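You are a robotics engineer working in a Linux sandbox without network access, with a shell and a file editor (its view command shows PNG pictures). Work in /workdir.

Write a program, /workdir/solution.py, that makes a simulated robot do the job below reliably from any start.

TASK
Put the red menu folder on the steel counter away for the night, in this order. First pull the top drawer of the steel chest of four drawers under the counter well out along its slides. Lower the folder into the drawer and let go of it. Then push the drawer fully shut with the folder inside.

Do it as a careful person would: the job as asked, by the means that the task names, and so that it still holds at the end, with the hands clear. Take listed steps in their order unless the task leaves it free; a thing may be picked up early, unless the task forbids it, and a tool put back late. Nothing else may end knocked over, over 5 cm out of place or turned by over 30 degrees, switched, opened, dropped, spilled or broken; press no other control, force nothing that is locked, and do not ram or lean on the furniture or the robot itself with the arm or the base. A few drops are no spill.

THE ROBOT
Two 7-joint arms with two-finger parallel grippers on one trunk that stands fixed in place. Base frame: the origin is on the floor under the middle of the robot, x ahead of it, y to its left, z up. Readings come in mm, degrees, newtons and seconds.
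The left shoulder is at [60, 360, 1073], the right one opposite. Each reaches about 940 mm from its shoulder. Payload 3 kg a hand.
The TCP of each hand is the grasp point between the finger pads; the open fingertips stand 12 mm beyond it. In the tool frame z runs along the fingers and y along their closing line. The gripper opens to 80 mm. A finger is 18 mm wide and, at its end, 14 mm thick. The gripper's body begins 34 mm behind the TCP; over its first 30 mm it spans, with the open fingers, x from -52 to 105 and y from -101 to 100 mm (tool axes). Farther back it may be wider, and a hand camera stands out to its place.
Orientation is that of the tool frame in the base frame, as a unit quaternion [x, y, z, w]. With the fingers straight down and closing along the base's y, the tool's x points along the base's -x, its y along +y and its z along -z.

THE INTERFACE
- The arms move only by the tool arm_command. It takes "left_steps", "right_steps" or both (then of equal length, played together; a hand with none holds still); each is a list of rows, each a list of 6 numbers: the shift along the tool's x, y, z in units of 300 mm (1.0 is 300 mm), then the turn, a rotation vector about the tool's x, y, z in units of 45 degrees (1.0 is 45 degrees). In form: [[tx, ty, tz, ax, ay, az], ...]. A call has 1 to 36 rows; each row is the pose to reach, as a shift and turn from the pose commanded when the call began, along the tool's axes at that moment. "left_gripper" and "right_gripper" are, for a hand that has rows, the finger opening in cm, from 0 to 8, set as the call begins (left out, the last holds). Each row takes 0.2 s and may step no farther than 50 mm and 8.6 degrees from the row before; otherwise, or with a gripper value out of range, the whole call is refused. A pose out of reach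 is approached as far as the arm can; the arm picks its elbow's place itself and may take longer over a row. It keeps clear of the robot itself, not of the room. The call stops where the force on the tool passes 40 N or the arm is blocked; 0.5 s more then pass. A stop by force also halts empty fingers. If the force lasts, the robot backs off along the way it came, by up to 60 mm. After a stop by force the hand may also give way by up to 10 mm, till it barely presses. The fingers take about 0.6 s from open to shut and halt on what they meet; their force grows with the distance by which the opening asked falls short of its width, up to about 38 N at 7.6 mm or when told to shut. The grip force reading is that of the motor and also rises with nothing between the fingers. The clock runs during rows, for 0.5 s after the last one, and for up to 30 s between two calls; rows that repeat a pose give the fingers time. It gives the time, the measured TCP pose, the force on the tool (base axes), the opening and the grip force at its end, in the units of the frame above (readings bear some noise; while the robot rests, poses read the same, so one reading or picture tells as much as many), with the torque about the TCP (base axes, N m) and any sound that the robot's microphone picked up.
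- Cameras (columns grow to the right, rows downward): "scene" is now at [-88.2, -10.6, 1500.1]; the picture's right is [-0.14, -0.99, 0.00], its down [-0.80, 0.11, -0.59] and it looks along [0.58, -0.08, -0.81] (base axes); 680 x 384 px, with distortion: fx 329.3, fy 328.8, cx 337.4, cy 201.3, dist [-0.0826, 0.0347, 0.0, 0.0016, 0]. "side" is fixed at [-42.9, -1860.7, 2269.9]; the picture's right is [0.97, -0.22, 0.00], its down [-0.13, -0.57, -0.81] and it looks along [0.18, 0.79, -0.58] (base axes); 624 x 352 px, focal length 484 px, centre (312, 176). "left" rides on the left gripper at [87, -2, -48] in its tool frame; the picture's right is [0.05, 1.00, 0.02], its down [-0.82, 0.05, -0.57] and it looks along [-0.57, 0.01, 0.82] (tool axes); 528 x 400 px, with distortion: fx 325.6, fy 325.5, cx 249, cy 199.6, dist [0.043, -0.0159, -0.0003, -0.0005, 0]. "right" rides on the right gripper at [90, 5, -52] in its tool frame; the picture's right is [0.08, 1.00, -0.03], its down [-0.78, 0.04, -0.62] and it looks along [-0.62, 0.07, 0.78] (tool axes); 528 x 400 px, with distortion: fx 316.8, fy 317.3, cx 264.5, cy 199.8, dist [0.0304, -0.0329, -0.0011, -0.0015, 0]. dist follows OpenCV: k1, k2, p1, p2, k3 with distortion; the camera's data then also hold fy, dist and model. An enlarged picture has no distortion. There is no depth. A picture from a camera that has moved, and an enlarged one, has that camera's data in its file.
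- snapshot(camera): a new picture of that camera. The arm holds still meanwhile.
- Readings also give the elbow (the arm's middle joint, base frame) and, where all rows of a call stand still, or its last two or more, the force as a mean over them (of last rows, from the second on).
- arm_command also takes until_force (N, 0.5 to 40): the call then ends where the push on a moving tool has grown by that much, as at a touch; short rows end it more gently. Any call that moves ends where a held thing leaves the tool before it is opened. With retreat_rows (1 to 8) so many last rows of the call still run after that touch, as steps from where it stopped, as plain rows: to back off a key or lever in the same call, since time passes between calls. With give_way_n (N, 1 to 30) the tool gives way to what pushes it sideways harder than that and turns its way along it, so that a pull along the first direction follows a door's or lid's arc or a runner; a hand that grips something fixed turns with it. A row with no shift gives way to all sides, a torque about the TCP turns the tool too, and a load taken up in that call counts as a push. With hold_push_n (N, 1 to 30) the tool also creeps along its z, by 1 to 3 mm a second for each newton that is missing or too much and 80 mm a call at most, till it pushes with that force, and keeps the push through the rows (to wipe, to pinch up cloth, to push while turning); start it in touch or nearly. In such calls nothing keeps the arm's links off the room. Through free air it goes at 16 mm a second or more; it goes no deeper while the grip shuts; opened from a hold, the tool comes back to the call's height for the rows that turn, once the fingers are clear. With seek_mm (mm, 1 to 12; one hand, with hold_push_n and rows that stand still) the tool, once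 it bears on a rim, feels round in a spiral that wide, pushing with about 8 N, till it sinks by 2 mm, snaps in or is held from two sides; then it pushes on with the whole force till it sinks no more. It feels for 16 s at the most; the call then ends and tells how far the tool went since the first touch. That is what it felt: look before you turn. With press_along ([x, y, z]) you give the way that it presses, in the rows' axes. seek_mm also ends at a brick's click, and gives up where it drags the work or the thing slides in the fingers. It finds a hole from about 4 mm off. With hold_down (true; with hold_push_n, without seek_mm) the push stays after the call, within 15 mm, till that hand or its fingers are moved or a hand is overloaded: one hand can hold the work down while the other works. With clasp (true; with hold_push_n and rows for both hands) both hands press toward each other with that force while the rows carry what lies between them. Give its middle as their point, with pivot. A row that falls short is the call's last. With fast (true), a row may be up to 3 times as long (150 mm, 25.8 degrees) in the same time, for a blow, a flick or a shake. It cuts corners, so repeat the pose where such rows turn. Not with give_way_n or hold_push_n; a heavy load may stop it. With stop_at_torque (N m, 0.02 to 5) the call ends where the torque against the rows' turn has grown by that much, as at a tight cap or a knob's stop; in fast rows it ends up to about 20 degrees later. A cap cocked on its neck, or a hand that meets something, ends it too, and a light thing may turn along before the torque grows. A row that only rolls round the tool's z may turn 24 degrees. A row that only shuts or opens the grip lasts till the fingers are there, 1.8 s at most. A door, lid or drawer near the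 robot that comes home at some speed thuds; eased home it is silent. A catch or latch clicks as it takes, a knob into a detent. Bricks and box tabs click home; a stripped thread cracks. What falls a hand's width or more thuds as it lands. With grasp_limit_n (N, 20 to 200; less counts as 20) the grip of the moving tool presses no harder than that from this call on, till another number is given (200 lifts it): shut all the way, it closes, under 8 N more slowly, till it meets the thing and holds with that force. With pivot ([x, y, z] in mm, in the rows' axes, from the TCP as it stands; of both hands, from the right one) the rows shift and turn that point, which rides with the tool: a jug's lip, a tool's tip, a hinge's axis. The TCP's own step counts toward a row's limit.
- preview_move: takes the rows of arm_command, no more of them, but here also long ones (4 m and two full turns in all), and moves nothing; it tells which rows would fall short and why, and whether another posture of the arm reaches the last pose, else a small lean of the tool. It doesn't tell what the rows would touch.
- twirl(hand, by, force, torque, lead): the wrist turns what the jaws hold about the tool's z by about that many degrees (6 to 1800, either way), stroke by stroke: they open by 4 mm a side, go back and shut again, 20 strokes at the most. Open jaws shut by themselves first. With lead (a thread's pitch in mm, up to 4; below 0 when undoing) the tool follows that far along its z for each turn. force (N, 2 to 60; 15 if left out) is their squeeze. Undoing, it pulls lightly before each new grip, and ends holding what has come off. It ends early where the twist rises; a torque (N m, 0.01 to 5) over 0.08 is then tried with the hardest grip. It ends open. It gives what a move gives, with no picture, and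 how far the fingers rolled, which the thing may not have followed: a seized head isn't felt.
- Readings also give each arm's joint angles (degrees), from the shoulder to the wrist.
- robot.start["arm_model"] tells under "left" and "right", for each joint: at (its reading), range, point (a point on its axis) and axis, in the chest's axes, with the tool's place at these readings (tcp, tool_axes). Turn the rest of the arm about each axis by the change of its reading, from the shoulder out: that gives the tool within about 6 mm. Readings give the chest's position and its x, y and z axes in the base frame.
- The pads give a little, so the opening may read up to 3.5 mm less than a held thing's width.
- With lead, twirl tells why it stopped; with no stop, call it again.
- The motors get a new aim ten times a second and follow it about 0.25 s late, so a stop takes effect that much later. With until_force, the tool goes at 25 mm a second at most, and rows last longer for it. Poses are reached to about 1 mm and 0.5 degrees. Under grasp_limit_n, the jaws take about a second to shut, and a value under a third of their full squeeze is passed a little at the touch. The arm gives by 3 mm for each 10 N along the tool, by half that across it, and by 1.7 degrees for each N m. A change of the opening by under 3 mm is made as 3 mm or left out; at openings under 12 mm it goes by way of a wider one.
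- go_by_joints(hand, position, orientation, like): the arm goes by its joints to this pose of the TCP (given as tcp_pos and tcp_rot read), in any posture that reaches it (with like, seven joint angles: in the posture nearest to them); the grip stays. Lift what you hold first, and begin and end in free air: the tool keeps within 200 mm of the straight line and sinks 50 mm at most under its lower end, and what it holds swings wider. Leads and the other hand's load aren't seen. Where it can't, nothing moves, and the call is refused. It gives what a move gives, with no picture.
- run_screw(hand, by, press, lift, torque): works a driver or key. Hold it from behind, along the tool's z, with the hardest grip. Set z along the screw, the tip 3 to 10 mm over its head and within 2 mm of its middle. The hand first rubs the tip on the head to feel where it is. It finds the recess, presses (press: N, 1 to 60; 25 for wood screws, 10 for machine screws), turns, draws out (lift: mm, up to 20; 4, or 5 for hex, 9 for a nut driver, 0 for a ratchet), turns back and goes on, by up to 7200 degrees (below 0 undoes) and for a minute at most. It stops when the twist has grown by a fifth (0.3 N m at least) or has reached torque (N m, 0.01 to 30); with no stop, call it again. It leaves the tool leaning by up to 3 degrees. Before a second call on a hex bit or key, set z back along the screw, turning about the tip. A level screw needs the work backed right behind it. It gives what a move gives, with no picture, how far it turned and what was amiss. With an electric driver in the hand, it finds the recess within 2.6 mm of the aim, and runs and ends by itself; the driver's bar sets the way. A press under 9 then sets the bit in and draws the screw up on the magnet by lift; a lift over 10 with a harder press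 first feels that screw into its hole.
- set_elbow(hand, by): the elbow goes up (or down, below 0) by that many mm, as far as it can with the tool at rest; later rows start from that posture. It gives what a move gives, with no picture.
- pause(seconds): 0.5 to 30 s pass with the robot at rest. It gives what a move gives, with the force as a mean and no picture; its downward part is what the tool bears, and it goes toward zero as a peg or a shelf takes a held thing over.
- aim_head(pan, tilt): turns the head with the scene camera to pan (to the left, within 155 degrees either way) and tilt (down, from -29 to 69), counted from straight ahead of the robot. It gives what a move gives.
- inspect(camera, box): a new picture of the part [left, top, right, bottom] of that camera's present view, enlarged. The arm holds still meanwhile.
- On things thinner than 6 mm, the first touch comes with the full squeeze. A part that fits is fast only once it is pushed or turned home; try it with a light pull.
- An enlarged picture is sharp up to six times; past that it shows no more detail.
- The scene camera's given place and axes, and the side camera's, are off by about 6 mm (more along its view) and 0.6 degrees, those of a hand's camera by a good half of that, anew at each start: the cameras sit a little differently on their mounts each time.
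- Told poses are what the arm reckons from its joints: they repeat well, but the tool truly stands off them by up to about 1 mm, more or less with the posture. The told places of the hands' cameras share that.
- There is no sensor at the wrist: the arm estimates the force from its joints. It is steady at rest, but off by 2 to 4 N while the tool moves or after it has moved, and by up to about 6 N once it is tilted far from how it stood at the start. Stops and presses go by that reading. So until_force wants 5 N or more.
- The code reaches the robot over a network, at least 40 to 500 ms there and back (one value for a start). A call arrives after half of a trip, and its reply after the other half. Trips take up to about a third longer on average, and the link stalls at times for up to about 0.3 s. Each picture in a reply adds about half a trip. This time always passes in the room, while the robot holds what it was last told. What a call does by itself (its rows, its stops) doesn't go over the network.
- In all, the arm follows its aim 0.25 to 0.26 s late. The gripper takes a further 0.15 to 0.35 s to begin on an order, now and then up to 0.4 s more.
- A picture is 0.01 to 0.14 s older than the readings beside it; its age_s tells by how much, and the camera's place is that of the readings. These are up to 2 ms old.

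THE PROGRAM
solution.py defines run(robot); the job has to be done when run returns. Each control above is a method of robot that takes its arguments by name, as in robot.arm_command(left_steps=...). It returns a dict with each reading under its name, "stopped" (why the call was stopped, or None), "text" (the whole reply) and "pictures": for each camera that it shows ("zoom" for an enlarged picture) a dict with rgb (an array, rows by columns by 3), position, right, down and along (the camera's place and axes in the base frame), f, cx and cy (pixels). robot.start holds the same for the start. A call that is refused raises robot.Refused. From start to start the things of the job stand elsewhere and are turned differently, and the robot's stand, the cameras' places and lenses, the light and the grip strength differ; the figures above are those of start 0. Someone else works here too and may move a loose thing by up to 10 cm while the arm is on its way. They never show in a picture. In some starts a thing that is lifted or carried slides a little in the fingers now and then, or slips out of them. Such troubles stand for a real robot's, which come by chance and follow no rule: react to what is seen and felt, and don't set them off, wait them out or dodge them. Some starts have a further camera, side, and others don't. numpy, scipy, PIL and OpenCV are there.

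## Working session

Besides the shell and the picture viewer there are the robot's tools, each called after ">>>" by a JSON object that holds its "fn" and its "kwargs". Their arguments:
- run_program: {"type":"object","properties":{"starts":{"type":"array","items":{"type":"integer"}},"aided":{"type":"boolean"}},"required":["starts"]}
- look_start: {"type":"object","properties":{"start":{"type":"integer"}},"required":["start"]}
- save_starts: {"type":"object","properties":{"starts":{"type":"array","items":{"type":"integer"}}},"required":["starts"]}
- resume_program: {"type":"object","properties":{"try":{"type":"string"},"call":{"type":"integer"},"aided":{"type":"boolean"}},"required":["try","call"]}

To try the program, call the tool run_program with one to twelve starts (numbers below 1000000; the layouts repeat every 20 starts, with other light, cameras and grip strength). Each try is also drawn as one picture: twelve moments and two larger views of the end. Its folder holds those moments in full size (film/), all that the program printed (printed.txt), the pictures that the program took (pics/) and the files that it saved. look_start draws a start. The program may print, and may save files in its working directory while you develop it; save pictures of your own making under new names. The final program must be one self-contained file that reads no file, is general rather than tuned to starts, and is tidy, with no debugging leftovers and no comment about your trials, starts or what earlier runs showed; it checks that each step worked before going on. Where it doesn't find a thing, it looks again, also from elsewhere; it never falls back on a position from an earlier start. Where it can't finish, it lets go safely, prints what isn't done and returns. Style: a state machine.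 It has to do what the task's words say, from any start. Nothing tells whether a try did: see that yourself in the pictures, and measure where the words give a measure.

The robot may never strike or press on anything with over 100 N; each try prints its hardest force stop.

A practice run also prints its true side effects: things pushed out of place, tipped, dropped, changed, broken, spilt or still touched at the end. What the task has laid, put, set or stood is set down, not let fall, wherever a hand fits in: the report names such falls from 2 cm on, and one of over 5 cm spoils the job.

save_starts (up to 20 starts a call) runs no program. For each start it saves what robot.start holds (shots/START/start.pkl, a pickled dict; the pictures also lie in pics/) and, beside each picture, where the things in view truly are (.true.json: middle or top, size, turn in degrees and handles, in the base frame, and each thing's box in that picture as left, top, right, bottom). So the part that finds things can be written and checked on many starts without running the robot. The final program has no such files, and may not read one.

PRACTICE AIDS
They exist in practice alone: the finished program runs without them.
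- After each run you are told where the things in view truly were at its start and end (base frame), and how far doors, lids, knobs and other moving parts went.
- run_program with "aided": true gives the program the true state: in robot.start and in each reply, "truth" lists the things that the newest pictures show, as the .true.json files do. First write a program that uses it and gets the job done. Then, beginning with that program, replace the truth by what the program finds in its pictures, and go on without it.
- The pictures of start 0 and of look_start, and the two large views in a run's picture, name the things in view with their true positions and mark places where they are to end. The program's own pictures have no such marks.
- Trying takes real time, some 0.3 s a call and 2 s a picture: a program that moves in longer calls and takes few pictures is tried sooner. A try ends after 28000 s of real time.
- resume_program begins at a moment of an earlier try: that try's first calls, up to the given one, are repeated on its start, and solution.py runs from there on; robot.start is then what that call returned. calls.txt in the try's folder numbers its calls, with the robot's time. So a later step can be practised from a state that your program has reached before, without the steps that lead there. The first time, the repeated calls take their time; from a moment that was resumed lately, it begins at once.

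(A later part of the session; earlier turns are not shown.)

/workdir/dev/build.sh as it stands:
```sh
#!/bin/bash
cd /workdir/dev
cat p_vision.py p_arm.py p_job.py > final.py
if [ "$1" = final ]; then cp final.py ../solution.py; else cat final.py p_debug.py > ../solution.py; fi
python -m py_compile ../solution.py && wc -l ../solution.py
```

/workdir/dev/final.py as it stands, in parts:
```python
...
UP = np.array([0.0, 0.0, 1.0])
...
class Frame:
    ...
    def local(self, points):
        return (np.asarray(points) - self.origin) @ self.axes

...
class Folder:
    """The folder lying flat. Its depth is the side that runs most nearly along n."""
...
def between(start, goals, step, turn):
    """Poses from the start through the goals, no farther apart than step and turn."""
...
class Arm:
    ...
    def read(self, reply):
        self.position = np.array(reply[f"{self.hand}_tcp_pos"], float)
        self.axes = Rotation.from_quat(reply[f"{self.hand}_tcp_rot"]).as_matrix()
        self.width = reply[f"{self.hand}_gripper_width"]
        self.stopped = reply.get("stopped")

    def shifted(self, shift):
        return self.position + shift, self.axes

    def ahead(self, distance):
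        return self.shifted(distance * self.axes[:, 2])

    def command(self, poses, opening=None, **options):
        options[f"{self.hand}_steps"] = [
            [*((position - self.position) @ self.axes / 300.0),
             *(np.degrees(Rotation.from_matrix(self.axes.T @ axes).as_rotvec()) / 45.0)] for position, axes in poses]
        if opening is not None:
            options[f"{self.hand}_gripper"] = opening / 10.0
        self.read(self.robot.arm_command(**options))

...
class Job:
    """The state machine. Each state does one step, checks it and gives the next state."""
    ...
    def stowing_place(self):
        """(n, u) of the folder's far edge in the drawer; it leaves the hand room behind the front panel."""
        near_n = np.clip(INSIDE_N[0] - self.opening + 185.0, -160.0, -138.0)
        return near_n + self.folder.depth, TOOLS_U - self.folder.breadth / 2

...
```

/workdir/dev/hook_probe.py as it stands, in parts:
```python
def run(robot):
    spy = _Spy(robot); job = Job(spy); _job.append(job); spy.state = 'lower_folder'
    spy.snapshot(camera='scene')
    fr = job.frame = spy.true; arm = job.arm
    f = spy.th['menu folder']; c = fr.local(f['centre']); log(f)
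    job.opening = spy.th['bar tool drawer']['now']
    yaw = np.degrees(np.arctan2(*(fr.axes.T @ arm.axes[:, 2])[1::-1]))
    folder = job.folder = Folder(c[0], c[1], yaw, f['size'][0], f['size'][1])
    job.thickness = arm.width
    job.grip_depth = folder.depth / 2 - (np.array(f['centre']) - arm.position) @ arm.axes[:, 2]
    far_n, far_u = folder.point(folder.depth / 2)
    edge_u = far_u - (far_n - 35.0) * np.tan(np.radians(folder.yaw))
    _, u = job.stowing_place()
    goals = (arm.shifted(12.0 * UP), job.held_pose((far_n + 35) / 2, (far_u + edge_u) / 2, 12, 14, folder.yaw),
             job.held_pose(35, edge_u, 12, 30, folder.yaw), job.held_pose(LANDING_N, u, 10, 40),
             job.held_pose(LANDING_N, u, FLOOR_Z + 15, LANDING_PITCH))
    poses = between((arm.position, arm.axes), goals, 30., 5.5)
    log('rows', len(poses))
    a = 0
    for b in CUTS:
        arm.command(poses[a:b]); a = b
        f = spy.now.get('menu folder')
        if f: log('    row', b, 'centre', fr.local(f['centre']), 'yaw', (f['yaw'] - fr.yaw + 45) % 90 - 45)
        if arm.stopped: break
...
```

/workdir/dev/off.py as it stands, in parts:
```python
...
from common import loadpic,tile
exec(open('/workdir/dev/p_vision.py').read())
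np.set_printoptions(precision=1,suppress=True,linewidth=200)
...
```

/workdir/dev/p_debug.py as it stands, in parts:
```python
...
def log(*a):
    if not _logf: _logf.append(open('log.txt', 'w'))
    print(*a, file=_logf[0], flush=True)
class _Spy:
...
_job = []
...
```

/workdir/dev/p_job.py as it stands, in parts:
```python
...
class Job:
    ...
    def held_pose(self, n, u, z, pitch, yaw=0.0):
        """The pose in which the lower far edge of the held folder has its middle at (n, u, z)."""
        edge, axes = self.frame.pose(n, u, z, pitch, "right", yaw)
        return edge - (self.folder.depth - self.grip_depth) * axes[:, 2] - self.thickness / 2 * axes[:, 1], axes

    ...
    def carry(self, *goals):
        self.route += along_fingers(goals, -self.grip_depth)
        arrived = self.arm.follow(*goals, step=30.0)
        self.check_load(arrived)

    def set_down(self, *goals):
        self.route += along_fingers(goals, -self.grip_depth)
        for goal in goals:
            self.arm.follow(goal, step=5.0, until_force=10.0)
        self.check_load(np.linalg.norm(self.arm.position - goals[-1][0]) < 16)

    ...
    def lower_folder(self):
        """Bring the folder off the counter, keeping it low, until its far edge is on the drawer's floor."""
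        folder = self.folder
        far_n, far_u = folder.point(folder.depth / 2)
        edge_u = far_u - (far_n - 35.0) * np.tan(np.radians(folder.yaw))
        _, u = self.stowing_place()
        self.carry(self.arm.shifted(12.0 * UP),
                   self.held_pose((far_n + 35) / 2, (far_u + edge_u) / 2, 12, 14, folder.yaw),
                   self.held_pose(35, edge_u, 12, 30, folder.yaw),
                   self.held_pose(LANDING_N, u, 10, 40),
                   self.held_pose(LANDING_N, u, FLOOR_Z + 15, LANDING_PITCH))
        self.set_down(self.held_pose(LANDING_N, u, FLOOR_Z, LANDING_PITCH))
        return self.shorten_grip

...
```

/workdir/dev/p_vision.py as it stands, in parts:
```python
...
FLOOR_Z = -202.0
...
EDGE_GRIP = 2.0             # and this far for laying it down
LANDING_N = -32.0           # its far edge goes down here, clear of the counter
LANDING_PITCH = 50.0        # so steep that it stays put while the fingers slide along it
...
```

```bash
cd /workdir && d=$(ls -d runs/* | tail -1); echo $d; tail -n +3 $d/log.txt | sed 's/q \[[^]]*\]//' | cut -c1-260
```

```text
runs/058_start210
rows 17
    2 t94 R  7 [-175.1 -127.4  145.5] pitch 31 F [ 4.   4.4 -2.2] w 21.8 g 35.6     | in tool [ -2.   3. 113.] tilt 32 foot 1 D397.2
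    row 7 centre [ -79.4 -127.8   85.4] yaw -1.2397002961021286
    3 t94 R  1 [-184.7 -106.2  154. ] pitch 32 F [ 2.3  3.3 -2.6] w 21.8 g 36.1     | in tool [ -2.   2. 113.] tilt 33 foot 4 D397.2
    row 8 centre [ -90.2 -106.6   92.4] yaw -2.2397002961021286
    4 t95 R  1 [-196.   -85.4  161.7] pitch 35 F [ 3.3  2.4 -2.7] w 21.8 g 35.7     | in tool [ -2.   3. 113.] tilt 37 foot 1 D397.2
    row 9 centre [-105.3  -85.2   94.4] yaw -1.2397002961021286
    5 t96 R  1 [-205.   -64.9  170.4] pitch 37 F [ 1.9  1.5 -4.4] w 21.8 g 35.8     | in tool [ -2.   3. 112.] tilt 39 foot 2 D397.2
    row 10 centre [-117.5  -64.   100.4] yaw -1.2397002961021286
    6 t97 R  1 [-215.9  -43.5  177.5] pitch 40 F [ 0.6  2.2 -2.9] w 21.8 g 35.7     | in tool [ -2.   3. 113.] tilt 42 foot 0 D397.2
    row 11 centre [-131.9  -41.9  102.4] yaw -0.23970029610212862
    7 t98 R  1 [-210.  -44.  151.] pitch 42 F [ 2.5  3.3 -1.9] w 21.8 g 35.7     | in tool [ -2.   3. 113.] tilt 43 foot -31 D397.2
    row 12 centre [-127.6  -42.2   73.4] yaw -0.23970029610212862
    8 t99 R  1 [-205.7  -44.6  122.7] pitch 43 F [ 2.1  5.5 -2.2] w 21.8 g 35.9     | in tool [ -2.   3. 113.] tilt 45 foot -64 D397.2
    row 13 centre [-125.5  -43.    43.4] yaw -0.23970029610212862
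    9 t100 R  1 [-199.6  -43.8   94.1] pitch 45 F [ 1.   3.1 -1.6] w 21.8 g 36.2     | in tool [ -2.   3. 113.] tilt 46 foot -98 D397.2
    row 14 centre [-121.9  -41.1   12.4] yaw -0.23970029610212862
   10 t101 R  1 [-194.9  -43.7   66.3] pitch 47 F [ 1.9  4.3 -0.2] w 21.8 g 36.3     | in tool [ -1.   3. 113.] tilt 48 foot -130 D397.2
    row 15 centre [-119.8  -41.9  -17.6] yaw -0.23970029610212862
   11 t102 R  1 [-188.4  -44.3   38.4] pitch 49 F [ 0.8  3.7 -0.7] w 21.8 g 36.1     | in tool [ -2.   3. 112.] tilt 50 foot -164 D397.2
    row 16 centre [-116.3  -42.8  -47.6] yaw -1.2397002961021286
   12 t103 R  1 [-184.7  -43.4   11.3] pitch 50 F [ 0.8  3.3 -1.5] w 21.8 g 36.0     | in tool [ -1.   3. 113.] tilt 51 foot -195 D397.2
    row 17 centre [-114.2  -42.2  -76.6] yaw -0.23970029610212862
```

```bash
cd /workdir && python - <<'E'
s=open('dev/hook_probe.py').read()
s=s.replace("arm.shifted(12.0 * UP)","arm.shifted(H * UP)").replace("/ 2, 12, 14,","/ 2, H, 14,").replace("edge_u, 12, 30,","edge_u, H, 30,").replace("u, 10, 40)","u, H - 2, 40)")
import re
s=re.sub(r"CUTS = .*","CUTS = [36]; H = 28.0",s)
open('dev/hook_probe.py','w').write(s)
E
cat dev/final.py dev/p_debug.py dev/hook_probe.py > solution.py
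```

```text
(no output)
```

>>> {"fn": "resume_program", "kwargs": {"try": "056_start210", "call": 44, "aided": true}}

```text
start 210: the program ran to its end; ended at 96 s after 2 calls; force stops 0; side effects: menu folder tipped; menu folder is still touched; picture: runs/059_start210/film.png
truly, at the start (base frame, mm): bar tool drawer middle [839.0, -158.0, 709.0], slid to 0.0 (shut 0.0, open 484.0); menu folder middle [721.0, -271.0, 876.0], turned -47.0 degrees; highball glass middle [515.0, -314.0, 938.0], turned 154.0 degrees; polishing brush middle [888.0, -27.0, 1039.0], turned to 0.0 degrees (shut 0.0, open 360.0); beer glass middle [471.0, -515.0, 940.0], turned 142.0 degrees; glasswasher power switch middle [447.0, -314.0, 772.0], turned to 50.0 degrees (shut 0.0, open 50.0); polisher's switch middle [794.0, 57.0, 908.0], turned to -0.0 degrees (shut 0.0, open 50.0); tumbler middle [603.0, -560.0, 918.0], turned 84.0 degrees; vinegar bottle middle [950.0, -406.0, 1216.0], turned 28.0 degrees; lid of the cherry well middle [865.0, -491.0, 928.0], turned to -0.0 degrees (shut 0.0, open 95.0); lid of the olive well middle [932.0, -416.0, 928.0], turned to -0.0 degrees (shut 0.0, open 95.0); lid of the onion well middle [799.0, -565.0, 928.0], turned to -0.0 degrees (shut 0.0, open 95.0); glasswasher programme dial middle [385.0, -392.0, 765.0], turned to -0.0 degrees (shut 0.0, open 90.0)
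truly, at the end (base frame, mm): bar tool drawer middle [544.0, 108.0, 709.0], slid to 397.2 (shut 0.0, open 484.0); menu folder middle [558.0, 39.0, 792.0], turned -42.0 degrees; bar tool drawer top [628.0, 32.0, 662.0], turned -132.0 degrees; polisher's switch middle [794.0, 57.0, 908.0], turned to -0.0 degrees (shut 0.0, open 50.0); bottle opener middle [676.0, 286.0, 664.0], turned -124.0 degrees; highball glass middle [515.0, -314.0, 938.0], turned 154.0 degrees; glasswasher power switch middle [447.0, -314.0, 772.0], turned to 50.0 degrees (shut 0.0, open 50.0); polishing brush middle [888.0, -27.0, 1039.0], turned to 0.0 degrees (shut 0.0, open 360.0)
truly, parts that move: bar tool drawer slides from 0 (shut) to 484 (open) mm: 0 at the start, 0 to 397.2 on the way, 397.2 at the end; polishing brush turns from 0 (shut) to 360 (open) degrees: 0 at the start, 0 to 0 on the way, 0 at the end; glasswasher power switch turns from 0 (shut) to 50 (open) degrees: 50 at the start, 50 to 50 on the way, 50 at the end; polisher's switch turns from 0 (shut) to 50 (open) degrees: -0 at the start, -0 to -0 on the way, -0 at the end; lid of the cherry well turns from 0 (shut) to 95 (open) degrees: -0 at the start, -0 to -0 on the way, -0 at the end; lid of the olive well turns from 0 (shut) to 95 (open) degrees: -0 at the start, -0 to -0 on the way, -0 at the end; lid of the onion well turns from 0 (shut) to 95 (open) degrees: -0 at the start, -0 to -0 on the way, -0 at the end; glasswasher programme dial turns from 0 (shut) to 90 (open) degrees: -0 at the start, -0 to -0 on the way, -0 at the end
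```

>>> {"fn": "resume_program", "kwargs": {"try": "055_start211", "call": 53, "aided": true}}

```text
start 211: the program ran to its end; ended at 121 s after 2 calls; force stops 0; side effects: menu folder tipped; menu folder is still touched; picture: runs/060_start211/film.png
truly, at the start (base frame, mm): bar tool drawer middle [880.0, -30.0, 701.0], slid to 35.1 (shut 0.0, open 484.0); menu folder middle [828.0, -183.0, 868.0], turned -6.0 degrees; polisher's switch middle [740.0, 101.0, 900.0], turned to -0.0 degrees (shut 0.0, open 50.0); highball glass middle [792.0, -380.0, 930.0], turned -107.0 degrees; polishing brush middle [865.0, 100.0, 1031.0], turned to 0.0 degrees (shut 0.0, open 360.0); glasswasher power switch middle [725.0, -407.0, 764.0], turned to 50.0 degrees (shut 0.0, open 50.0)
truly, at the end (base frame, mm): bar tool drawer middle [514.0, -27.0, 701.0], slid to 401.1 (shut 0.0, open 484.0); menu folder middle [576.0, -69.0, 783.0], turned -1.0 degrees; bar tool drawer top [628.0, -28.0, 654.0], turned -91.0 degrees; polisher's switch middle [740.0, 101.0, 900.0], turned to -0.0 degrees (shut 0.0, open 50.0); bottle opener middle [535.0, 185.0, 656.0], turned -91.0 degrees; highball glass middle [792.0, -380.0, 930.0], turned -107.0 degrees; polishing brush middle [865.0, 100.0, 1031.0], turned to 0.0 degrees (shut 0.0, open 360.0)
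truly, parts that move: bar tool drawer slides from 0 (shut) to 484 (open) mm: 35.1 at the start, 35.1 to 401.1 on the way, 401.1 at the end; polisher's switch turns from 0 (shut) to 50 (open) degrees: -0 at the start, -0 to -0 on the way, -0 at the end; polishing brush turns from 0 (shut) to 360 (open) degrees: 0 at the start, 0 to 0 on the way, 0 at the end; glasswasher power switch turns from 0 (shut) to 50 (open) degrees: 50 at the start, 50 to 50 on the way, 50 at the end; glasswasher programme dial turns from 0 (shut) to 90 (open) degrees: -0 at the start, -0 to -0 on the way, -0 at the end; coaster drawer slides from 0 (shut) to 484 (open) mm: 0 at the start, 0 to 0 on the way, 0 at the end; lid of the olive well turns from 0 (shut) to 95 (open) degrees: -0 at the start, -0 to -0 on the way, -0 at the end; lid of the cherry well turns from 0 (shut) to 95 (open) degrees: -0 at the start, -0 to -0 on the way, -0 at the end
```

```bash
cd /workdir && for d in $(ls -d runs/* | tail -2); do echo $d; tail -n +3 $d/log.txt | sed 's/q \[[^]]*\]//' | cut -c1-260; done
```

```text
runs/059_start210
rows 18
    2 t96 R 18 [-183.6  -44.2   10.4] pitch 50 F [ 2.5  2.3 -3. ] w 21.6 g 35.6     | in tool [ -2.   0. 107.] tilt 50 foot -188 D397.2
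    row 36 centre [-115.6  -42.1  -72.6] yaw -0.23970029610212862
runs/060_start211
rows 20
    2 t121 R 20 [-181.6  -42.8    8.8] pitch 50 F [-1.2 -3.3 -3. ] w 21.0 g 43.9     | in tool [ -2.  -0. 107.] tilt 50 foot -188 D401.1
    row 36 centre [-112.7  -41.4  -73.6] yaw -0.49071759502247403
```

```bash
cd /workdir && python - <<'E'
s=open('dev/p_job.py').read()
old=s[s.index("        self.carry(self.arm.shifted(12.0 * UP),"):s.index("                   self.held_pose(LANDING_N, u, FLOOR_Z + 15, LANDING_PITCH))\n        self.set_down(self.held_pose(LANDING_N, u, FLOOR_Z, LANDING_PITCH))")]
new='''        self.carry(self.arm.shifted(CARRY_Z * UP),
                   self.held_pose((far_n + 35) / 2, (far_u + edge_u) / 2, CARRY_Z, 14, folder.yaw),
                   self.held_pose(35, edge_u, CARRY_Z, 30, folder.yaw),
                   self.held_pose(LANDING_N, u, CARRY_Z, 40),
'''
s=s.replace(old,new)
open('dev/p_job.py','w').write(s)
v=open('dev/p_vision.py').read()
v=v.replace("LANDING_N = -32.0 ","CARRY_Z = 28.0              # it is carried this high, as its far edge may sag and must not rub\nLANDING_N = -32.0 ")
open('dev/p_vision.py','w').write(v)
E
bash dev/build.sh; grep -n "CARRY_Z" solution.py
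```

```text
1018 ../solution.py
57:CARRY_Z = 28.0              # it is carried this high, as its far edge may sag and must not rub
794:        self.carry(self.arm.shifted(CARRY_Z * UP),
795:                   self.held_pose((far_n + 35) / 2, (far_u + edge_u) / 2, CARRY_Z, 14, folder.yaw),
796:                   self.held_pose(35, edge_u, CARRY_Z, 30, folder.yaw),
797:                   self.held_pose(LANDING_N, u, CARRY_Z, 40),
```

>>> {"fn": "run_program", "kwargs": {"starts": [209,210,211,117,126,130,170], "aided": true}}

```text
start 209: the program ran to its end; ended at 172 s after 80 calls; force stops 0; side effects: none; picture: runs/061_start209/film.png
truly, at the start (base frame, mm): bar tool drawer middle [758.0, -123.0, 702.0], slid to 61.3 (shut 0.0, open 484.0); menu folder middle [701.0, -254.0, 869.0], turned 152.0 degrees; highball glass middle [469.0, -293.0, 931.0], turned -130.0 degrees; tumbler middle [547.0, -430.0, 911.0], turned 95.0 degrees; beer glass middle [374.0, -427.0, 933.0], turned 65.0 degrees; polisher's switch middle [763.0, 51.0, 901.0], turned to -0.0 degrees (shut 0.0, open 50.0); polishing brush middle [854.0, -35.0, 1032.0], turned to 0.0 degrees (shut 0.0, open 360.0); lid of the cherry well middle [823.0, -498.0, 921.0], turned to -0.0 degrees (shut 0.0, open 95.0); cherry middle [819.0, -468.0, 873.0], turned 62.0 degrees; lid of the onion well middle [754.0, -571.0, 921.0], turned to -0.0 degrees (shut 0.0, open 95.0); lid of the olive well middle [891.0, -425.0, 921.0], turned to -0.0 degrees (shut 0.0, open 95.0); onion middle [749.0, -540.0, 873.0], turned 107.0 degrees; cherry middle [807.0, -509.0, 873.0], turned -66.0 degrees; glasswasher power switch middle [408.0, -313.0, 765.0], turned to 50.0 degrees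 (shut 0.0, open 50.0); olive middle [884.0, -396.0, 873.0], turned -178.0 degrees; olive middle [875.0, -432.0, 873.0], turned 91.0 degrees
truly, at the end (base frame, mm): bar tool drawer middle [803.0, -165.0, 702.0], slid to 0.0 (shut 0.0, open 484.0); menu folder middle [876.0, -301.0, 666.0], turned 138.0 degrees; beer glass middle [374.0, -427.0, 933.0], turned 65.0 degrees; highball glass middle [469.0, -293.0, 931.0], turned -130.0 degrees; tumbler middle [547.0, -430.0, 911.0], turned 95.0 degrees; orange middle [271.0, -538.0, 893.0], turned 93.0 degrees; orange middle [348.0, -603.0, 893.0], turned 91.0 degrees; orange middle [406.0, -728.0, 893.0], turned -10.0 degrees
truly, parts that move: bar tool drawer slides from 0 (shut) to 484 (open) mm: 61.3 at the start, -0 to 359.1 on the way, 0 at the end; polisher's switch turns from 0 (shut) to 50 (open) degrees: -0 at the start, -0 to -0 on the way, -0 at the end; polishing brush turns from 0 (shut) to 360 (open) degrees: 0 at the start, 0 to 0 on the way, 0 at the end; lid of the cherry well turns from 0 (shut) to 95 (open) degrees: -0 at the start, -0 to -0 on the way, -0 at the end; lid of the onion well turns from 0 (shut) to 95 (open) degrees: -0 at the start, -0 to -0 on the way, -0 at the end; lid of the olive well turns from 0 (shut) to 95 (open) degrees: -0 at the start, -0 to -0 on the way, -0 at the end; glasswasher power switch turns from 0 (shut) to 50 (open) degrees: 50 at the start, 50 to 50 on the way, 50 at the end; coaster drawer slides from 0 (shut) to 484 (open) mm: 0 at the start, 0 to 0 on the way, 0 at the end
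Setback in lay_folder: the folder has slipped out
Setback in recover: the right hand was stopped: stopped in row 1 (right hand): the held thing left the tool; the commanded pose is now the measured one
Not done as asked: the folder slipped into the drawer before it was laid down.

start 210: the program ran to its end; ended at 186 s after 90 calls; force stops 1, the hardest at 40 N; side effects: none; picture: runs/061_start210/film.png
truly, at the start (base frame, mm): bar tool drawer middle [839.0, -158.0, 709.0], slid to 0.0 (shut 0.0, open 484.0); menu folder middle [721.0, -271.0, 876.0], turned -47.0 degrees; highball glass middle [515.0, -314.0, 938.0], turned 154.0 degrees; polishing brush middle [888.0, -27.0, 1039.0], turned to 0.0 degrees (shut 0.0, open 360.0); beer glass middle [471.0, -515.0, 940.0], turned 142.0 degrees; glasswasher power switch middle [447.0, -314.0, 772.0], turned to 50.0 degrees (shut 0.0, open 50.0); polisher's switch middle [794.0, 57.0, 908.0], turned to -0.0 degrees (shut 0.0, open 50.0); tumbler middle [603.0, -560.0, 918.0], turned 84.0 degrees; vinegar bottle middle [950.0, -406.0, 1216.0], turned 28.0 degrees; lid of the cherry well middle [865.0, -491.0, 928.0], turned to -0.0 degrees (shut 0.0, open 95.0); lid of the olive well middle [932.0, -416.0, 928.0], turned to -0.0 degrees (shut 0.0, open 95.0); lid of the onion well middle [799.0, -565.0, 928.0], turned to -0.0 degrees (shut 0.0, open 95.0); glasswasher programme dial middle [385.0, -392.0, 765.0], turned to -0.0 degrees (shut 0.0, open 90.0)
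truly, at the end (base frame, mm): bar tool drawer middle [839.0, -158.0, 709.0], slid to -0.0 (shut 0.0, open 484.0); menu folder middle [936.0, -301.0, 673.0], turned -42.0 degrees; beer glass middle [471.0, -515.0, 940.0], turned 142.0 degrees; highball glass middle [515.0, -314.0, 938.0], turned 154.0 degrees; orange middle [370.0, -578.0, 900.0], turned 99.0 degrees; orange middle [270.0, -544.0, 900.0], turned 3.0 degrees; tumbler middle [603.0, -560.0, 918.0], turned 84.0 degrees
truly, parts that move: bar tool drawer slides from 0 (shut) to 484 (open) mm: 0 at the start, 0 to 396.1 on the way, -0 at the end; polishing brush turns from 0 (shut) to 360 (open) degrees: 0 at the start, 0 to 0 on the way, 0 at the end; glasswasher power switch turns from 0 (shut) to 50 (open) degrees: 50 at the start, 50 to 50 on the way, 50 at the end; polisher's switch turns from 0 (shut) to 50 (open) degrees: -0 at the start, -0 to -0 on the way, -0 at the end; lid of the cherry well turns from 0 (shut) to 95 (open) degrees: -0 at the start, -0 to -0 on the way, -0 at the end; lid of the olive well turns from 0 (shut) to 95 (open) degrees: -0 at the start, -0 to -0 on the way, -0 at the end; lid of the onion well turns from 0 (shut) to 95 (open) degrees: -0 at the start, -0 to -0 on the way, -0 at the end; glasswasher programme dial turns from 0 (shut) to 90 (open) degrees: -0 at the start, -0 to -0 on the way, -0 at the end

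start 211: the program ran to its end; ended at 187 s after 81 calls; force stops 0; side effects: none; picture: runs/061_start211/film.png
truly, at the start (base frame, mm): bar tool drawer middle [880.0, -30.0, 701.0], slid to 35.1 (shut 0.0, open 484.0); menu folder middle [828.0, -183.0, 868.0], turned -6.0 degrees; polisher's switch middle [740.0, 101.0, 900.0], turned to -0.0 degrees (shut 0.0, open 50.0); highball glass middle [792.0, -380.0, 930.0], turned -107.0 degrees; polishing brush middle [865.0, 100.0, 1031.0], turned to 0.0 degrees (shut 0.0, open 360.0); glasswasher power switch middle [725.0, -407.0, 764.0], turned to 50.0 degrees (shut 0.0, open 50.0)
truly, at the end (base frame, mm): bar tool drawer middle [915.0, -31.0, 701.0], slid to -0.0 (shut 0.0, open 484.0); menu folder middle [1082.0, -84.0, 665.0], turned -1.0 degrees
truly, parts that move: bar tool drawer slides from 0 (shut) to 484 (open) mm: 35.1 at the start, -0 to 400.6 on the way, -0 at the end; polisher's switch turns from 0 (shut) to 50 (open) degrees: -0 at the start, -0 to -0 on the way, -0 at the end; polishing brush turns from 0 (shut) to 360 (open) degrees: 0 at the start, 0 to 0 on the way, 0 at the end; glasswasher power switch turns from 0 (shut) to 50 (open) degrees: 50 at the start, 50 to 50 on the way, 50 at the end; glasswasher programme dial turns from 0 (shut) to 90 (open) degrees: -0 at the start, -0 to -0 on the way, -0 at the end; coaster drawer slides from 0 (shut) to 484 (open) mm: 0 at the start, 0 to 0 on the way, 0 at the end; lid of the olive well turns from 0 (shut) to 95 (open) degrees: -0 at the start, -0 to -0 on the way, -0 at the end; lid of the cherry well turns from 0 (shut) to 95 (open) degrees: -0 at the start, -0 to -0 on the way, -0 at the end

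start 117: the program ran to its end; ended at 163 s after 81 calls; force stops 0; side effects: none; picture: runs/061_start117/film.png
truly, at the start (base frame, mm): bar tool drawer middle [771.0, -106.0, 701.0], slid to 76.9 (shut 0.0, open 484.0); menu folder middle [799.0, -250.0, 867.0], turned 158.0 degrees; highball glass middle [740.0, -448.0, 929.0], turned -131.0 degrees; polisher's switch middle [678.0, 29.0, 899.0], turned to -0.0 degrees (shut 0.0, open 50.0); glasswasher power switch middle [642.0, -478.0, 764.0], turned to 50.0 degrees (shut 0.0, open 50.0); tumbler middle [805.0, -538.0, 909.0], turned -153.0 degrees; glasswasher programme dial middle [642.0, -578.0, 757.0], turned to -0.0 degrees (shut 0.0, open 90.0); beer glass middle [763.0, -667.0, 932.0], turned 157.0 degrees; orange middle [657.0, -739.0, 891.0], turned 84.0 degrees; polishing brush middle [803.0, 22.0, 1030.0], turned to 0.0 degrees (shut 0.0, open 360.0)
truly, at the end (base frame, mm): bar tool drawer middle [848.0, -110.0, 701.0], slid to -0.0 (shut 0.0, open 484.0); menu folder middle [1009.0, -160.0, 664.0], turned 177.0 degrees
truly, parts that move: bar tool drawer slides from 0 (shut) to 484 (open) mm: 76.9 at the start, -0 to 402.4 on the way, -0 at the end; polisher's switch turns from 0 (shut) to 50 (open) degrees: -0 at the start, -0 to -0 on the way, -0 at the end; glasswasher power switch turns from 0 (shut) to 50 (open) degrees: 50 at the start, 50 to 50 on the way, 50 at the end; glasswasher programme dial turns from 0 (shut) to 90 (open) degrees: -0 at the start, -0 to -0 on the way, -0 at the end; polishing brush turns from 0 (shut) to 360 (open) degrees: 0 at the start, 0 to 0 on the way, 0 at the end; coaster drawer slides from 0 (shut) to 484 (open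) mm: 0 at the start, 0 to 0 on the way, 0 at the end; lid of the olive well turns from 0 (shut) to 95 (open) degrees: -0 at the start, -0 to -0 on the way, -0 at the end; lid of the cherry well turns from 0 (shut) to 95 (open) degrees: -0 at the start, -0 to -0 on the way, -0 at the end

start 126: the program ran to its end; ended at 190 s after 81 calls; force stops 0; side effects: none; picture: runs/061_start126/film.png
truly, at the start (base frame, mm): bar tool drawer middle [856.0, -131.0, 714.0], slid to 29.8 (shut 0.0, open 484.0); menu folder middle [848.0, -261.0, 880.0], turned 177.0 degrees; polisher's switch middle [720.0, 11.0, 913.0], turned to -0.0 degrees (shut 0.0, open 50.0); highball glass middle [769.0, -511.0, 942.0], turned -172.0 degrees; polishing brush middle [845.0, 1.0, 1044.0], turned to 0.0 degrees (shut 0.0, open 360.0)
truly, at the end (base frame, mm): bar tool drawer middle [886.0, -133.0, 714.0], slid to 0.0 (shut 0.0, open 484.0); menu folder middle [1046.0, -187.0, 678.0], turned 175.0 degrees
truly, parts that move: bar tool drawer slides from 0 (shut) to 484 (open) mm: 29.8 at the start, -0 to 396.7 on the way, 0 at the end; polisher's switch turns from 0 (shut) to 50 (open) degrees: -0 at the start, -0 to -0 on the way, -0 at the end; polishing brush turns from 0 (shut) to 360 (open) degrees: 0 at the start, 0 to 0 on the way, 0 at the end; glasswasher power switch turns from 0 (shut) to 50 (open) degrees: 50 at the start, 50 to 50 on the way, 50 at the end; glasswasher programme dial turns from 0 (shut) to 90 (open) degrees: -0 at the start, -0 to -0 on the way, -0 at the end; coaster drawer slides from 0 (shut) to 484 (open) mm: 0 at the start, 0 to 0 on the way, 0 at the end; lid of the olive well turns from 0 (shut) to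 95 (open) degrees: -0 at the start, -0 to -0 on the way, -0 at the end; lid of the cherry well turns from 0 (shut) to 95 (open) degrees: -0 at the start, -0 to -0 on the way, -0 at the end

start 130: the program ran to its end; ended at 142 s after 69 calls; force stops 1, the hardest at 40 N; side effects: none; picture: runs/061_start130/film.png
truly, at the start (base frame, mm): bar tool drawer middle [839.0, -158.0, 709.0], slid to 0.0 (shut 0.0, open 484.0); menu folder middle [721.0, -271.0, 876.0], turned -47.0 degrees; highball glass middle [515.0, -314.0, 938.0], turned 154.0 degrees; beer glass middle [471.0, -515.0, 940.0], turned 142.0 degrees; tumbler middle [603.0, -560.0, 918.0], turned 84.0 degrees; vinegar bottle middle [950.0, -406.0, 1216.0], turned 28.0 degrees; polisher's switch middle [794.0, 57.0, 908.0], turned to -0.0 degrees (shut 0.0, open 50.0); polishing brush middle [888.0, -27.0, 1039.0], turned to 0.0 degrees (shut 0.0, open 360.0); lid of the cherry well middle [865.0, -491.0, 928.0], turned to -0.0 degrees (shut 0.0, open 95.0); glasswasher power switch middle [447.0, -314.0, 772.0], turned to 50.0 degrees (shut 0.0, open 50.0); lid of the onion well middle [799.0, -565.0, 928.0], turned to -0.0 degrees (shut 0.0, open 95.0); lid of the olive well middle [932.0, -416.0, 928.0], turned to -0.0 degrees (shut 0.0, open 95.0); olive middle [917.0, -423.0, 880.0], turned 92.0 degrees; olive oil bottle middle [1031.0, -331.0, 1216.0], turned 28.0 degrees; lid of the caper berry well middle [732.0, -639.0, 928.0], turned to -0.0 degrees (shut 0.0, open 95.0); cherry middle [891.0, -504.0, 880.0], turned -60.0 degrees
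truly, at the end (base frame, mm): bar tool drawer middle [839.0, -158.0, 709.0], slid to -0.0 (shut 0.0, open 484.0); menu folder middle [758.0, -299.0, 673.0], turned -45.0 degrees; beer glass middle [471.0, -515.0, 940.0], turned 142.0 degrees; highball glass middle [515.0, -314.0, 938.0], turned 154.0 degrees; orange middle [370.0, -578.0, 900.0], turned 99.0 degrees; orange middle [270.0, -544.0, 900.0], turned 3.0 degrees; tumbler middle [603.0, -560.0, 918.0], turned 84.0 degrees
truly, parts that move: bar tool drawer slides from 0 (shut) to 484 (open) mm: 0 at the start, 0 to 408.3 on the way, -0 at the end; polisher's switch turns from 0 (shut) to 50 (open) degrees: -0 at the start, -0 to -0 on the way, -0 at the end; polishing brush turns from 0 (shut) to 360 (open) degrees: 0 at the start, 0 to 0 on the way, 0 at the end; lid of the cherry well turns from 0 (shut) to 95 (open) degrees: -0 at the start, -0 to -0 on the way, -0 at the end; glasswasher power switch turns from 0 (shut) to 50 (open) degrees: 50 at the start, 50 to 50 on the way, 50 at the end; lid of the onion well turns from 0 (shut) to 95 (open) degrees: -0 at the start, -0 to -0 on the way, -0 at the end; lid of the olive well turns from 0 (shut) to 95 (open) degrees: -0 at the start, -0 to -0 on the way, -0 at the end; lid of the caper berry well turns from 0 (shut) to 95 (open) degrees: -0 at the start, -0 to -0 on the way, -0 at the end
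Setback in lower_folder: the folder has slipped out
Not done as asked: the folder slipped into the drawer before it was laid down.

start 170: the program ran to its end; ended at 191 s after 81 calls; force stops 0; side effects: none; picture: runs/061_start170/film.png
truly, at the start (base frame, mm): bar tool drawer middle [839.0, -158.0, 709.0], slid to 0.0 (shut 0.0, open 484.0); menu folder middle [721.0, -271.0, 876.0], turned -47.0 degrees; highball glass middle [515.0, -314.0, 938.0], turned 154.0 degrees; polishing brush middle [888.0, -27.0, 1039.0], turned to 0.0 degrees (shut 0.0, open 360.0); polisher's switch middle [794.0, 57.0, 908.0], turned to -0.0 degrees (shut 0.0, open 50.0); vinegar bottle middle [950.0, -406.0, 1216.0], turned 28.0 degrees; beer glass middle [470.0, -515.0, 940.0], turned 142.0 degrees; lid of the olive well middle [932.0, -417.0, 928.0], turned to -0.0 degrees (shut 0.0, open 95.0); glasswasher power switch middle [447.0, -314.0, 772.0], turned to 50.0 degrees (shut 0.0, open 50.0); olive middle [925.0, -387.0, 880.0], turned -177.0 degrees; lid of the cherry well middle [865.0, -491.0, 928.0], turned to -0.0 degrees (shut 0.0, open 95.0); cherry middle [861.0, -460.0, 880.0], turned 63.0 degrees; tumbler middle [603.0, -560.0, 918.0], turned 84.0 degrees; olive middle [917.0, -424.0, 880.0], turned 92.0 degrees
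truly, at the end (base frame, mm): bar tool drawer middle [839.0, -158.0, 709.0], slid to -0.0 (shut 0.0, open 484.0); menu folder middle [933.0, -307.0, 673.0], turned -42.0 degrees; beer glass middle [470.0, -515.0, 940.0], turned 142.0 degrees; highball glass middle [515.0, -314.0, 938.0], turned 154.0 degrees; orange middle [370.0, -578.0, 900.0], turned 99.0 degrees; orange middle [269.0, -544.0, 900.0], turned 3.0 degrees; tumbler middle [603.0, -560.0, 918.0], turned 84.0 degrees
truly, parts that move: bar tool drawer slides from 0 (shut) to 484 (open) mm: 0 at the start, 0 to 401.2 on the way, -0 at the end; polishing brush turns from 0 (shut) to 360 (open) degrees: 0 at the start, 0 to 0 on the way, 0 at the end; polisher's switch turns from 0 (shut) to 50 (open) degrees: -0 at the start, -0 to -0 on the way, -0 at the end; lid of the olive well turns from 0 (shut) to 95 (open) degrees: -0 at the start, -0 to -0 on the way, -0 at the end; glasswasher power switch turns from 0 (shut) to 50 (open) degrees: 50 at the start, 50 to 50 on the way, 50 at the end; lid of the cherry well turns from 0 (shut) to 95 (open) degrees: -0 at the start, -0 to -0 on the way, -0 at the end; glasswasher programme dial turns from 0 (shut) to 90 (open) degrees: -0 at the start, -0 to -0 on the way, -0 at the end; coaster drawer slides from 0 (shut) to 484 (open) mm: 0 at the start, 0 to 0 on the way, 0 at the end
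```

```bash
cd /workdir && for d in runs/061_*; do echo == $d; (grep -B1 -A2 "STATE lower_folder" $d/log.txt; grep -B1 -A1 "STATE lay_folder" $d/log.txt) | grep -v "STATE\|FULLTEXT" | sed 's/q \[[^]]*\]//; s/{.*}//; s/(right hand).*pose is n/LEFT/' | cut -c1-200; done
```

```text
== runs/061_start117
   44 t84 R  3 [ -34.3 -141.4   11.3] pitch 0 F [-1.3  1.5 -2.6] w 20.5 g 41.6     | in tool [ -1.   1. 111.] tilt 0 foot -1 D402.3
   45 t89 R 19 [-188.7  -41.6   12.1] pitch 50 F [-0.2  0.4 -2. ] w 20.5 g 41.8     | in tool [ -2.   0. 110.] tilt 50 foot -190 D402.3
   46 t90 R  3 [-187.9  -42.3   -2.3] pitch 50 F [-1.2  0.5 -3.7] w 20.5 g 41.9     | in tool [ -2.   0. 110.] tilt 50 foot -203 D402.3
   52 t96 R  3 [-207.2  -41.8   19.8] pitch 50 F [-1.9  1.3 -0.9] w 20.2 g 41.8     | in tool [ -2.   0. 140.] tilt 50 foot -203 D402.1
   53 t98 R  5 [-143.5  -41.4  -29.9] pitch 32 F [-2.4  0.2 -3.3] w 20.2 g 41.6     | in tool [ -2.   0. 140.] tilt 32 foot -189 D402.1
== runs/061_start126
   44 t101 R  3 [ -25.9 -131.2   11. ] pitch -0 F [-3.1 -0.4 -0.6] w 20.9 g 27.5     | in tool [  2.   1. 107.] tilt 0 foot 0 D396.7
   45 t105 R 19 [-180.5  -38.9    8.2] pitch 50 F [-2.7  0.9 -2.8] w 20.9 g 28.6     | in tool [  2.   1. 108.] tilt 50 foot -191 D396.7
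   46 t107 R  3 [-179.9  -39.2   -5. ] pitch 50 F [-0.9  1.1 -1.6] w 20.9 g 27.9     | in tool [  2.   0. 108.] tilt 50 foot -203 D396.6
   52 t115 R  3 [-197.3  -40.1   14.5] pitch 50 F [-2.1  0.8 -2.9] w 21.1 g 27.7     | in tool [  2.  -1. 135.] tilt 49 foot -203 D396.6
   53 t118 R  5 [-135.4  -39.   -32.2] pitch 31 F [-1.8  1.3 -4.5] w 20.9 g 28.1     | in tool [  2.   1. 135.] tilt 32 foot -188 D396.6
== runs/061_start130
   44 t87 R  3 [ -30.1 -160.7   11.3] pitch 0 F [-1.2  1.6  3.1] w 21.7 g 30.1     | in tool [ -2.  -0. 108.] tilt 0 foot 0 D400.5
   45 t90 R 20 [-206.4  -42.5  144.5] pitch 43 F [-0.5  0.2 -1.2] w 0.0 g 23.2   row 15 LEFT ['heard: thud'] | in tool [124. 192. 252.] tilt 8 foot -201 D408.2
== runs/061_start170
   44 t100 R  3 [ -32.5 -160.7   11.2] pitch -0 F [ 1.6  4.2 -2.1] w 21.6 g 36.3     | in tool [  0.  -0. 112.] tilt 0 foot 0 D401.2
   45 t106 R 21 [-188.3  -46.8   12.5] pitch 50 F [ 0.1  2.5 -2.7] w 21.6 g 35.8     | in tool [  1.  -0. 113.] tilt 50 foot -190 D401.2
   46 t107 R  3 [-186.6  -46.1   -2.5] pitch 49 F [-0.2  2.9 -3.2] w 21.6 g 35.7     | in tool [  1.  -1. 113.] tilt 49 foot -203 D401.2
   52 t115 R  3 [-204.8  -46.1   19.8] pitch 50 F [-0.3  2.8  0. ] w 21.4 g 36.3     | in tool [  0.  -0. 141.] tilt 50 foot -203 D401.1
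   53 t117 R  5 [-141.   -46.6  -31.1] pitch 32 F [ 2.2  2.6 -3.2] w 21.4 g 36.3     | in tool [  0.   0. 141.] tilt 32 foot -190 D401.1
== runs/061_start209
   44 t92 R  3 [ -32.7 -143.9   11.3] pitch 0 F [-0.8 -1.2  4. ] w 21.8 g 20.5     | in tool [  2.  -0. 111.] tilt 0 foot 0 D358.9
   45 t96 R 19 [-179.5  -46.7    7.5] pitch 50 F [-0.8  1.4 -3.8] w 21.8 g 21.1     | in tool [  2.   1. 110.] tilt 50 foot -193 D358.9
   46 t98 R  3 [-181.6  -46.5   -4.3] pitch 50 F [-0.8  0.8 -3.5] w 21.8 g 21.0     | in tool [  3.  -0. 110.] tilt 50 foot -203 D358.9
   52 t105 R  3 [-198.4  -47.    16.2] pitch 50 F [ 0.1 -0.1 -1.8] w 21.8 g 21.1     | in tool [  2.  -0. 138.] tilt 50 foot -203 D358.9
   53 t107 R  5 [-118.3  -45.7  -31.7] pitch 31 F [ 1.   1.3 -0.9] w 0.0 g 16.4   row 5 LEFTo  | in tool [  4.  69. 195.] tilt 0 foot -203 D358.4
== runs/061_start210
   53 t104 R  3 [ -24.8 -161.8   11.6] pitch -0 F [2.3 5.5 4.7] w 21.6 g 36.2     | in tool [ -1.   1. 107.] tilt 0 foot 0 D395.9
   54 t109 R 20 [-178.4  -43.6    6.2] pitch 50 F [ 1.1  3.4 -1. ] w 21.6 g 36.6     | in tool [ -2.   0. 107.] tilt 50 foot -193 D395.9
   55 t110 R  3 [-176.8  -43.5   -5.7] pitch 50 F [1.5 3.3 1.1] w 21.6 g 36.4     | in tool [ -1.   0. 107.] tilt 50 foot -203 D395.9
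   61 t117 R  3 [-193.9  -43.6   14. ] pitch 50 F [1.7 3.6 0.5] w 21.6 g 36.2     | in tool [ -0.  -1. 135.] tilt 49 foot -203 D395.6
   62 t119 R  5 [-135.9  -43.2  -32.1] pitch 32 F [3.3 3.9 2.8] w 21.8 g 36.0     | in tool [ -2.   7. 138.] tilt 35 foot -201 D395.5
== runs/061_start211
   44 t97 R  3 [ -37.2 -152.9   11.2] pitch 0 F [-2.3 -2.6  3.6] w 21.0 g 43.8     | in tool [ -1.  -0. 107.] tilt 0 foot 0 D400.1
   45 t102 R 19 [-184.3  -53.    10.4] pitch 50 F [ 0.  -1.5 -2.3] w 21.0 g 43.9     | in tool [ -1.   0. 108.] tilt 50 foot -187 D400.1
   46 t104 R  4 [-183.9  -51.4   -4. ] pitch 50 F [-0.7 -1.9 -2.1] w 21.0 g 44.1     | in tool [ -1.  -0. 107.] tilt 50 foot -200 D400.1
   52 t112 R  3 [-200.9  -51.7   14.8] pitch 50 F [-2.  -0.8 -1.1] w 20.8 g 43.9     | in tool [ -0.   0. 135.] tilt 50 foot -203 D399.9
   53 t114 R  5 [-141.7  -52.2  -30.9] pitch 32 F [-2.4 -1.5 -0.8] w 20.6 g 43.5     | in tool [ -0.   1. 136.] tilt 32 foot -186 D399.8
```

```bash
cd /workdir && ls runs/057_start210/film runs/057_start210/pics; tail -3 runs/057_start210/calls.txt; for r in 056_start210 061_start130 061_start209 056_start209; do sed -n 44,46p runs/$r/calls.txt | tr '\n' ' '; echo; done; grep -n "passed\|force" runs/061_start210/log.txt runs/061_start130/log.txt | grep -v "until_force" | sed 's/q \[[^]]*\]//' | cut -c1-260
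```

```text
runs/057_start210/film:
00_0s.png
01_7s.png
02_19s.png
03_29s.png
04_37s.png
05_44s.png
06_59s.png
07_66s.png
08_73s.png
09_82s.png
10_91s.png
11_95s.png

runs/057_start210/pics:
058_scene.json
058_scene.png
44 91.1 s arm_command
45 91.3 s snapshot
46 94.9 s arm_command
44 91.1 s arm_command 45 94.8 s arm_command 46 101.5 s arm_command 
44 86.6 s arm_command 45 90.2 s arm_command 46 93.3 s arm_command 
44 91.8 s arm_command 45 96.5 s arm_command 46 97.9 s arm_command 
44 91.1 s arm_command 45 95.4 s arm_command 46 104.0 s arm_command 
runs/061_start210/log.txt:47:   33 t68 R 27 [ 176.1 -148.5   36.5] pitch 75 F [0.5 2.6 2.4] w 79.7 g 0.0  {'hold_push_n': 10.0} row 1 (right hand): the force on the tool passed its limit at 40 N (the re  
```

```bash
cd /workdir && cat > dev/hook_lay.py <<'E'

def resume(robot, state):
    spy = _Spy(robot); job = Job(spy); _job.append(job); spy.state = state
    spy.snapshot(camera='scene')
    if spy.true is None or 'menu folder' not in spy.th: spy.snapshot(camera='right')
    fr = job.frame = spy.true; arm = job.arm
    f = spy.th['menu folder']; c = fr.local(f['centre'])
    job.opening = spy.th['bar tool drawer']['now']
    job.folder = Folder(c[0], c[1], 0, f['size'][0], f['size'][1])
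    job.thickness = arm.width
    job.grip_depth = job.folder.depth / 2 - (np.array(f['centre']) - arm.position) @ arm.axes[:, 2]
    job.route = [arm.ahead(-job.grip_depth)]
    log('grip depth', job.grip_depth)
    return job
def run(robot):
    job = resume(robot, 'lay_folder'); arm = job.arm
    n, u = job.stowing_place()
    poses = between((arm.position, arm.axes), (job.held_pose(LANDING_N, u, FLOOR_Z + 15, LANDING_PITCH), job.held_pose(n - 30, u, FLOOR_Z + 18, 31)), 30., 5.5)
    for p in poses + poses[-1:] * 2:
        arm.command([p])
        if arm.stopped: break
E
cat dev/final.py dev/p_debug.py dev/hook_lay.py > solution.py
```

```text
(no output)
```

>>> {"fn": "resume_program", "kwargs": {"try": "061_start209", "call": 52, "aided": true}}

```text
start 209: the program ran to its end; ended at 113 s after 8 calls; force stops 0; side effects: menu folder is still touched; picture: runs/062_start209/film.png
truly, at the start (base frame, mm): bar tool drawer middle [758.0, -123.0, 702.0], slid to 61.3 (shut 0.0, open 484.0); menu folder middle [701.0, -254.0, 869.0], turned 152.0 degrees; highball glass middle [469.0, -293.0, 931.0], turned -130.0 degrees; tumbler middle [547.0, -430.0, 911.0], turned 95.0 degrees; beer glass middle [374.0, -427.0, 933.0], turned 65.0 degrees; polisher's switch middle [763.0, 51.0, 901.0], turned to -0.0 degrees (shut 0.0, open 50.0); polishing brush middle [854.0, -35.0, 1032.0], turned to 0.0 degrees (shut 0.0, open 360.0); lid of the cherry well middle [823.0, -498.0, 921.0], turned to -0.0 degrees (shut 0.0, open 95.0); cherry middle [819.0, -468.0, 873.0], turned 62.0 degrees; lid of the onion well middle [754.0, -571.0, 921.0], turned to -0.0 degrees (shut 0.0, open 95.0); lid of the olive well middle [891.0, -425.0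, 921.0], turned to -0.0 degrees (shut 0.0, open 95.0); onion middle [749.0, -540.0, 873.0], turned 107.0 degrees; cherry middle [807.0, -509.0, 873.0], turned -66.0 degrees; glasswasher power switch middle [408.0, -313.0, 765.0], turned to 50.0 degrees (shut 0.0, open 50.0); olive middle [884.0, -396.0, 873.0], turned -178.0 degrees; olive middle [875.0, -432.0, 873.0], turned 91.0 degrees
truly, at the end (base frame, mm): bar tool drawer middle [541.0, 80.0, 702.0], slid to 358.9 (shut 0.0, open 484.0); menu folder middle [605.0, -42.0, 749.0], turned 137.0 degrees; bar tool drawer top [624.0, 3.0, 655.0], turned -133.0 degrees; polisher's switch middle [763.0, 51.0, 901.0], turned to -0.0 degrees (shut 0.0, open 50.0); bottle opener middle [644.0, 214.0, 657.0], turned -92.0 degrees; highball glass middle [469.0, -293.0, 931.0], turned -130.0 degrees; glasswasher power switch middle [408.0, -313.0, 765.0], turned to 50.0 degrees (shut 0.0, open 50.0); polishing brush middle [854.0, -35.0, 1032.0], turned to 0.0 degrees (shut 0.0, open 360.0)
truly, parts that move: bar tool drawer slides from 0 (shut) to 484 (open) mm: 61.3 at the start, 59.8 to 359.1 on the way, 358.9 at the end; polisher's switch turns from 0 (shut) to 50 (open) degrees: -0 at the start, -0 to -0 on the way, -0 at the end; polishing brush turns from 0 (shut) to 360 (open) degrees: 0 at the start, 0 to 0 on the way, 0 at the end; lid of the cherry well turns from 0 (shut) to 95 (open) degrees: -0 at the start, -0 to -0 on the way, -0 at the end; lid of the onion well turns from 0 (shut) to 95 (open) degrees: -0 at the start, -0 to -0 on the way, -0 at the end; lid of the olive well turns from 0 (shut) to 95 (open) degrees: -0 at the start, -0 to -0 on the way, -0 at the end; glasswasher power switch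 turns from 0 (shut) to 50 (open) degrees: 50 at the start, 50 to 50 on the way, 50 at the end; coaster drawer slides from 0 (shut) to 484 (open) mm: 0 at the start, 0 to 0 on the way, 0 at the end
```

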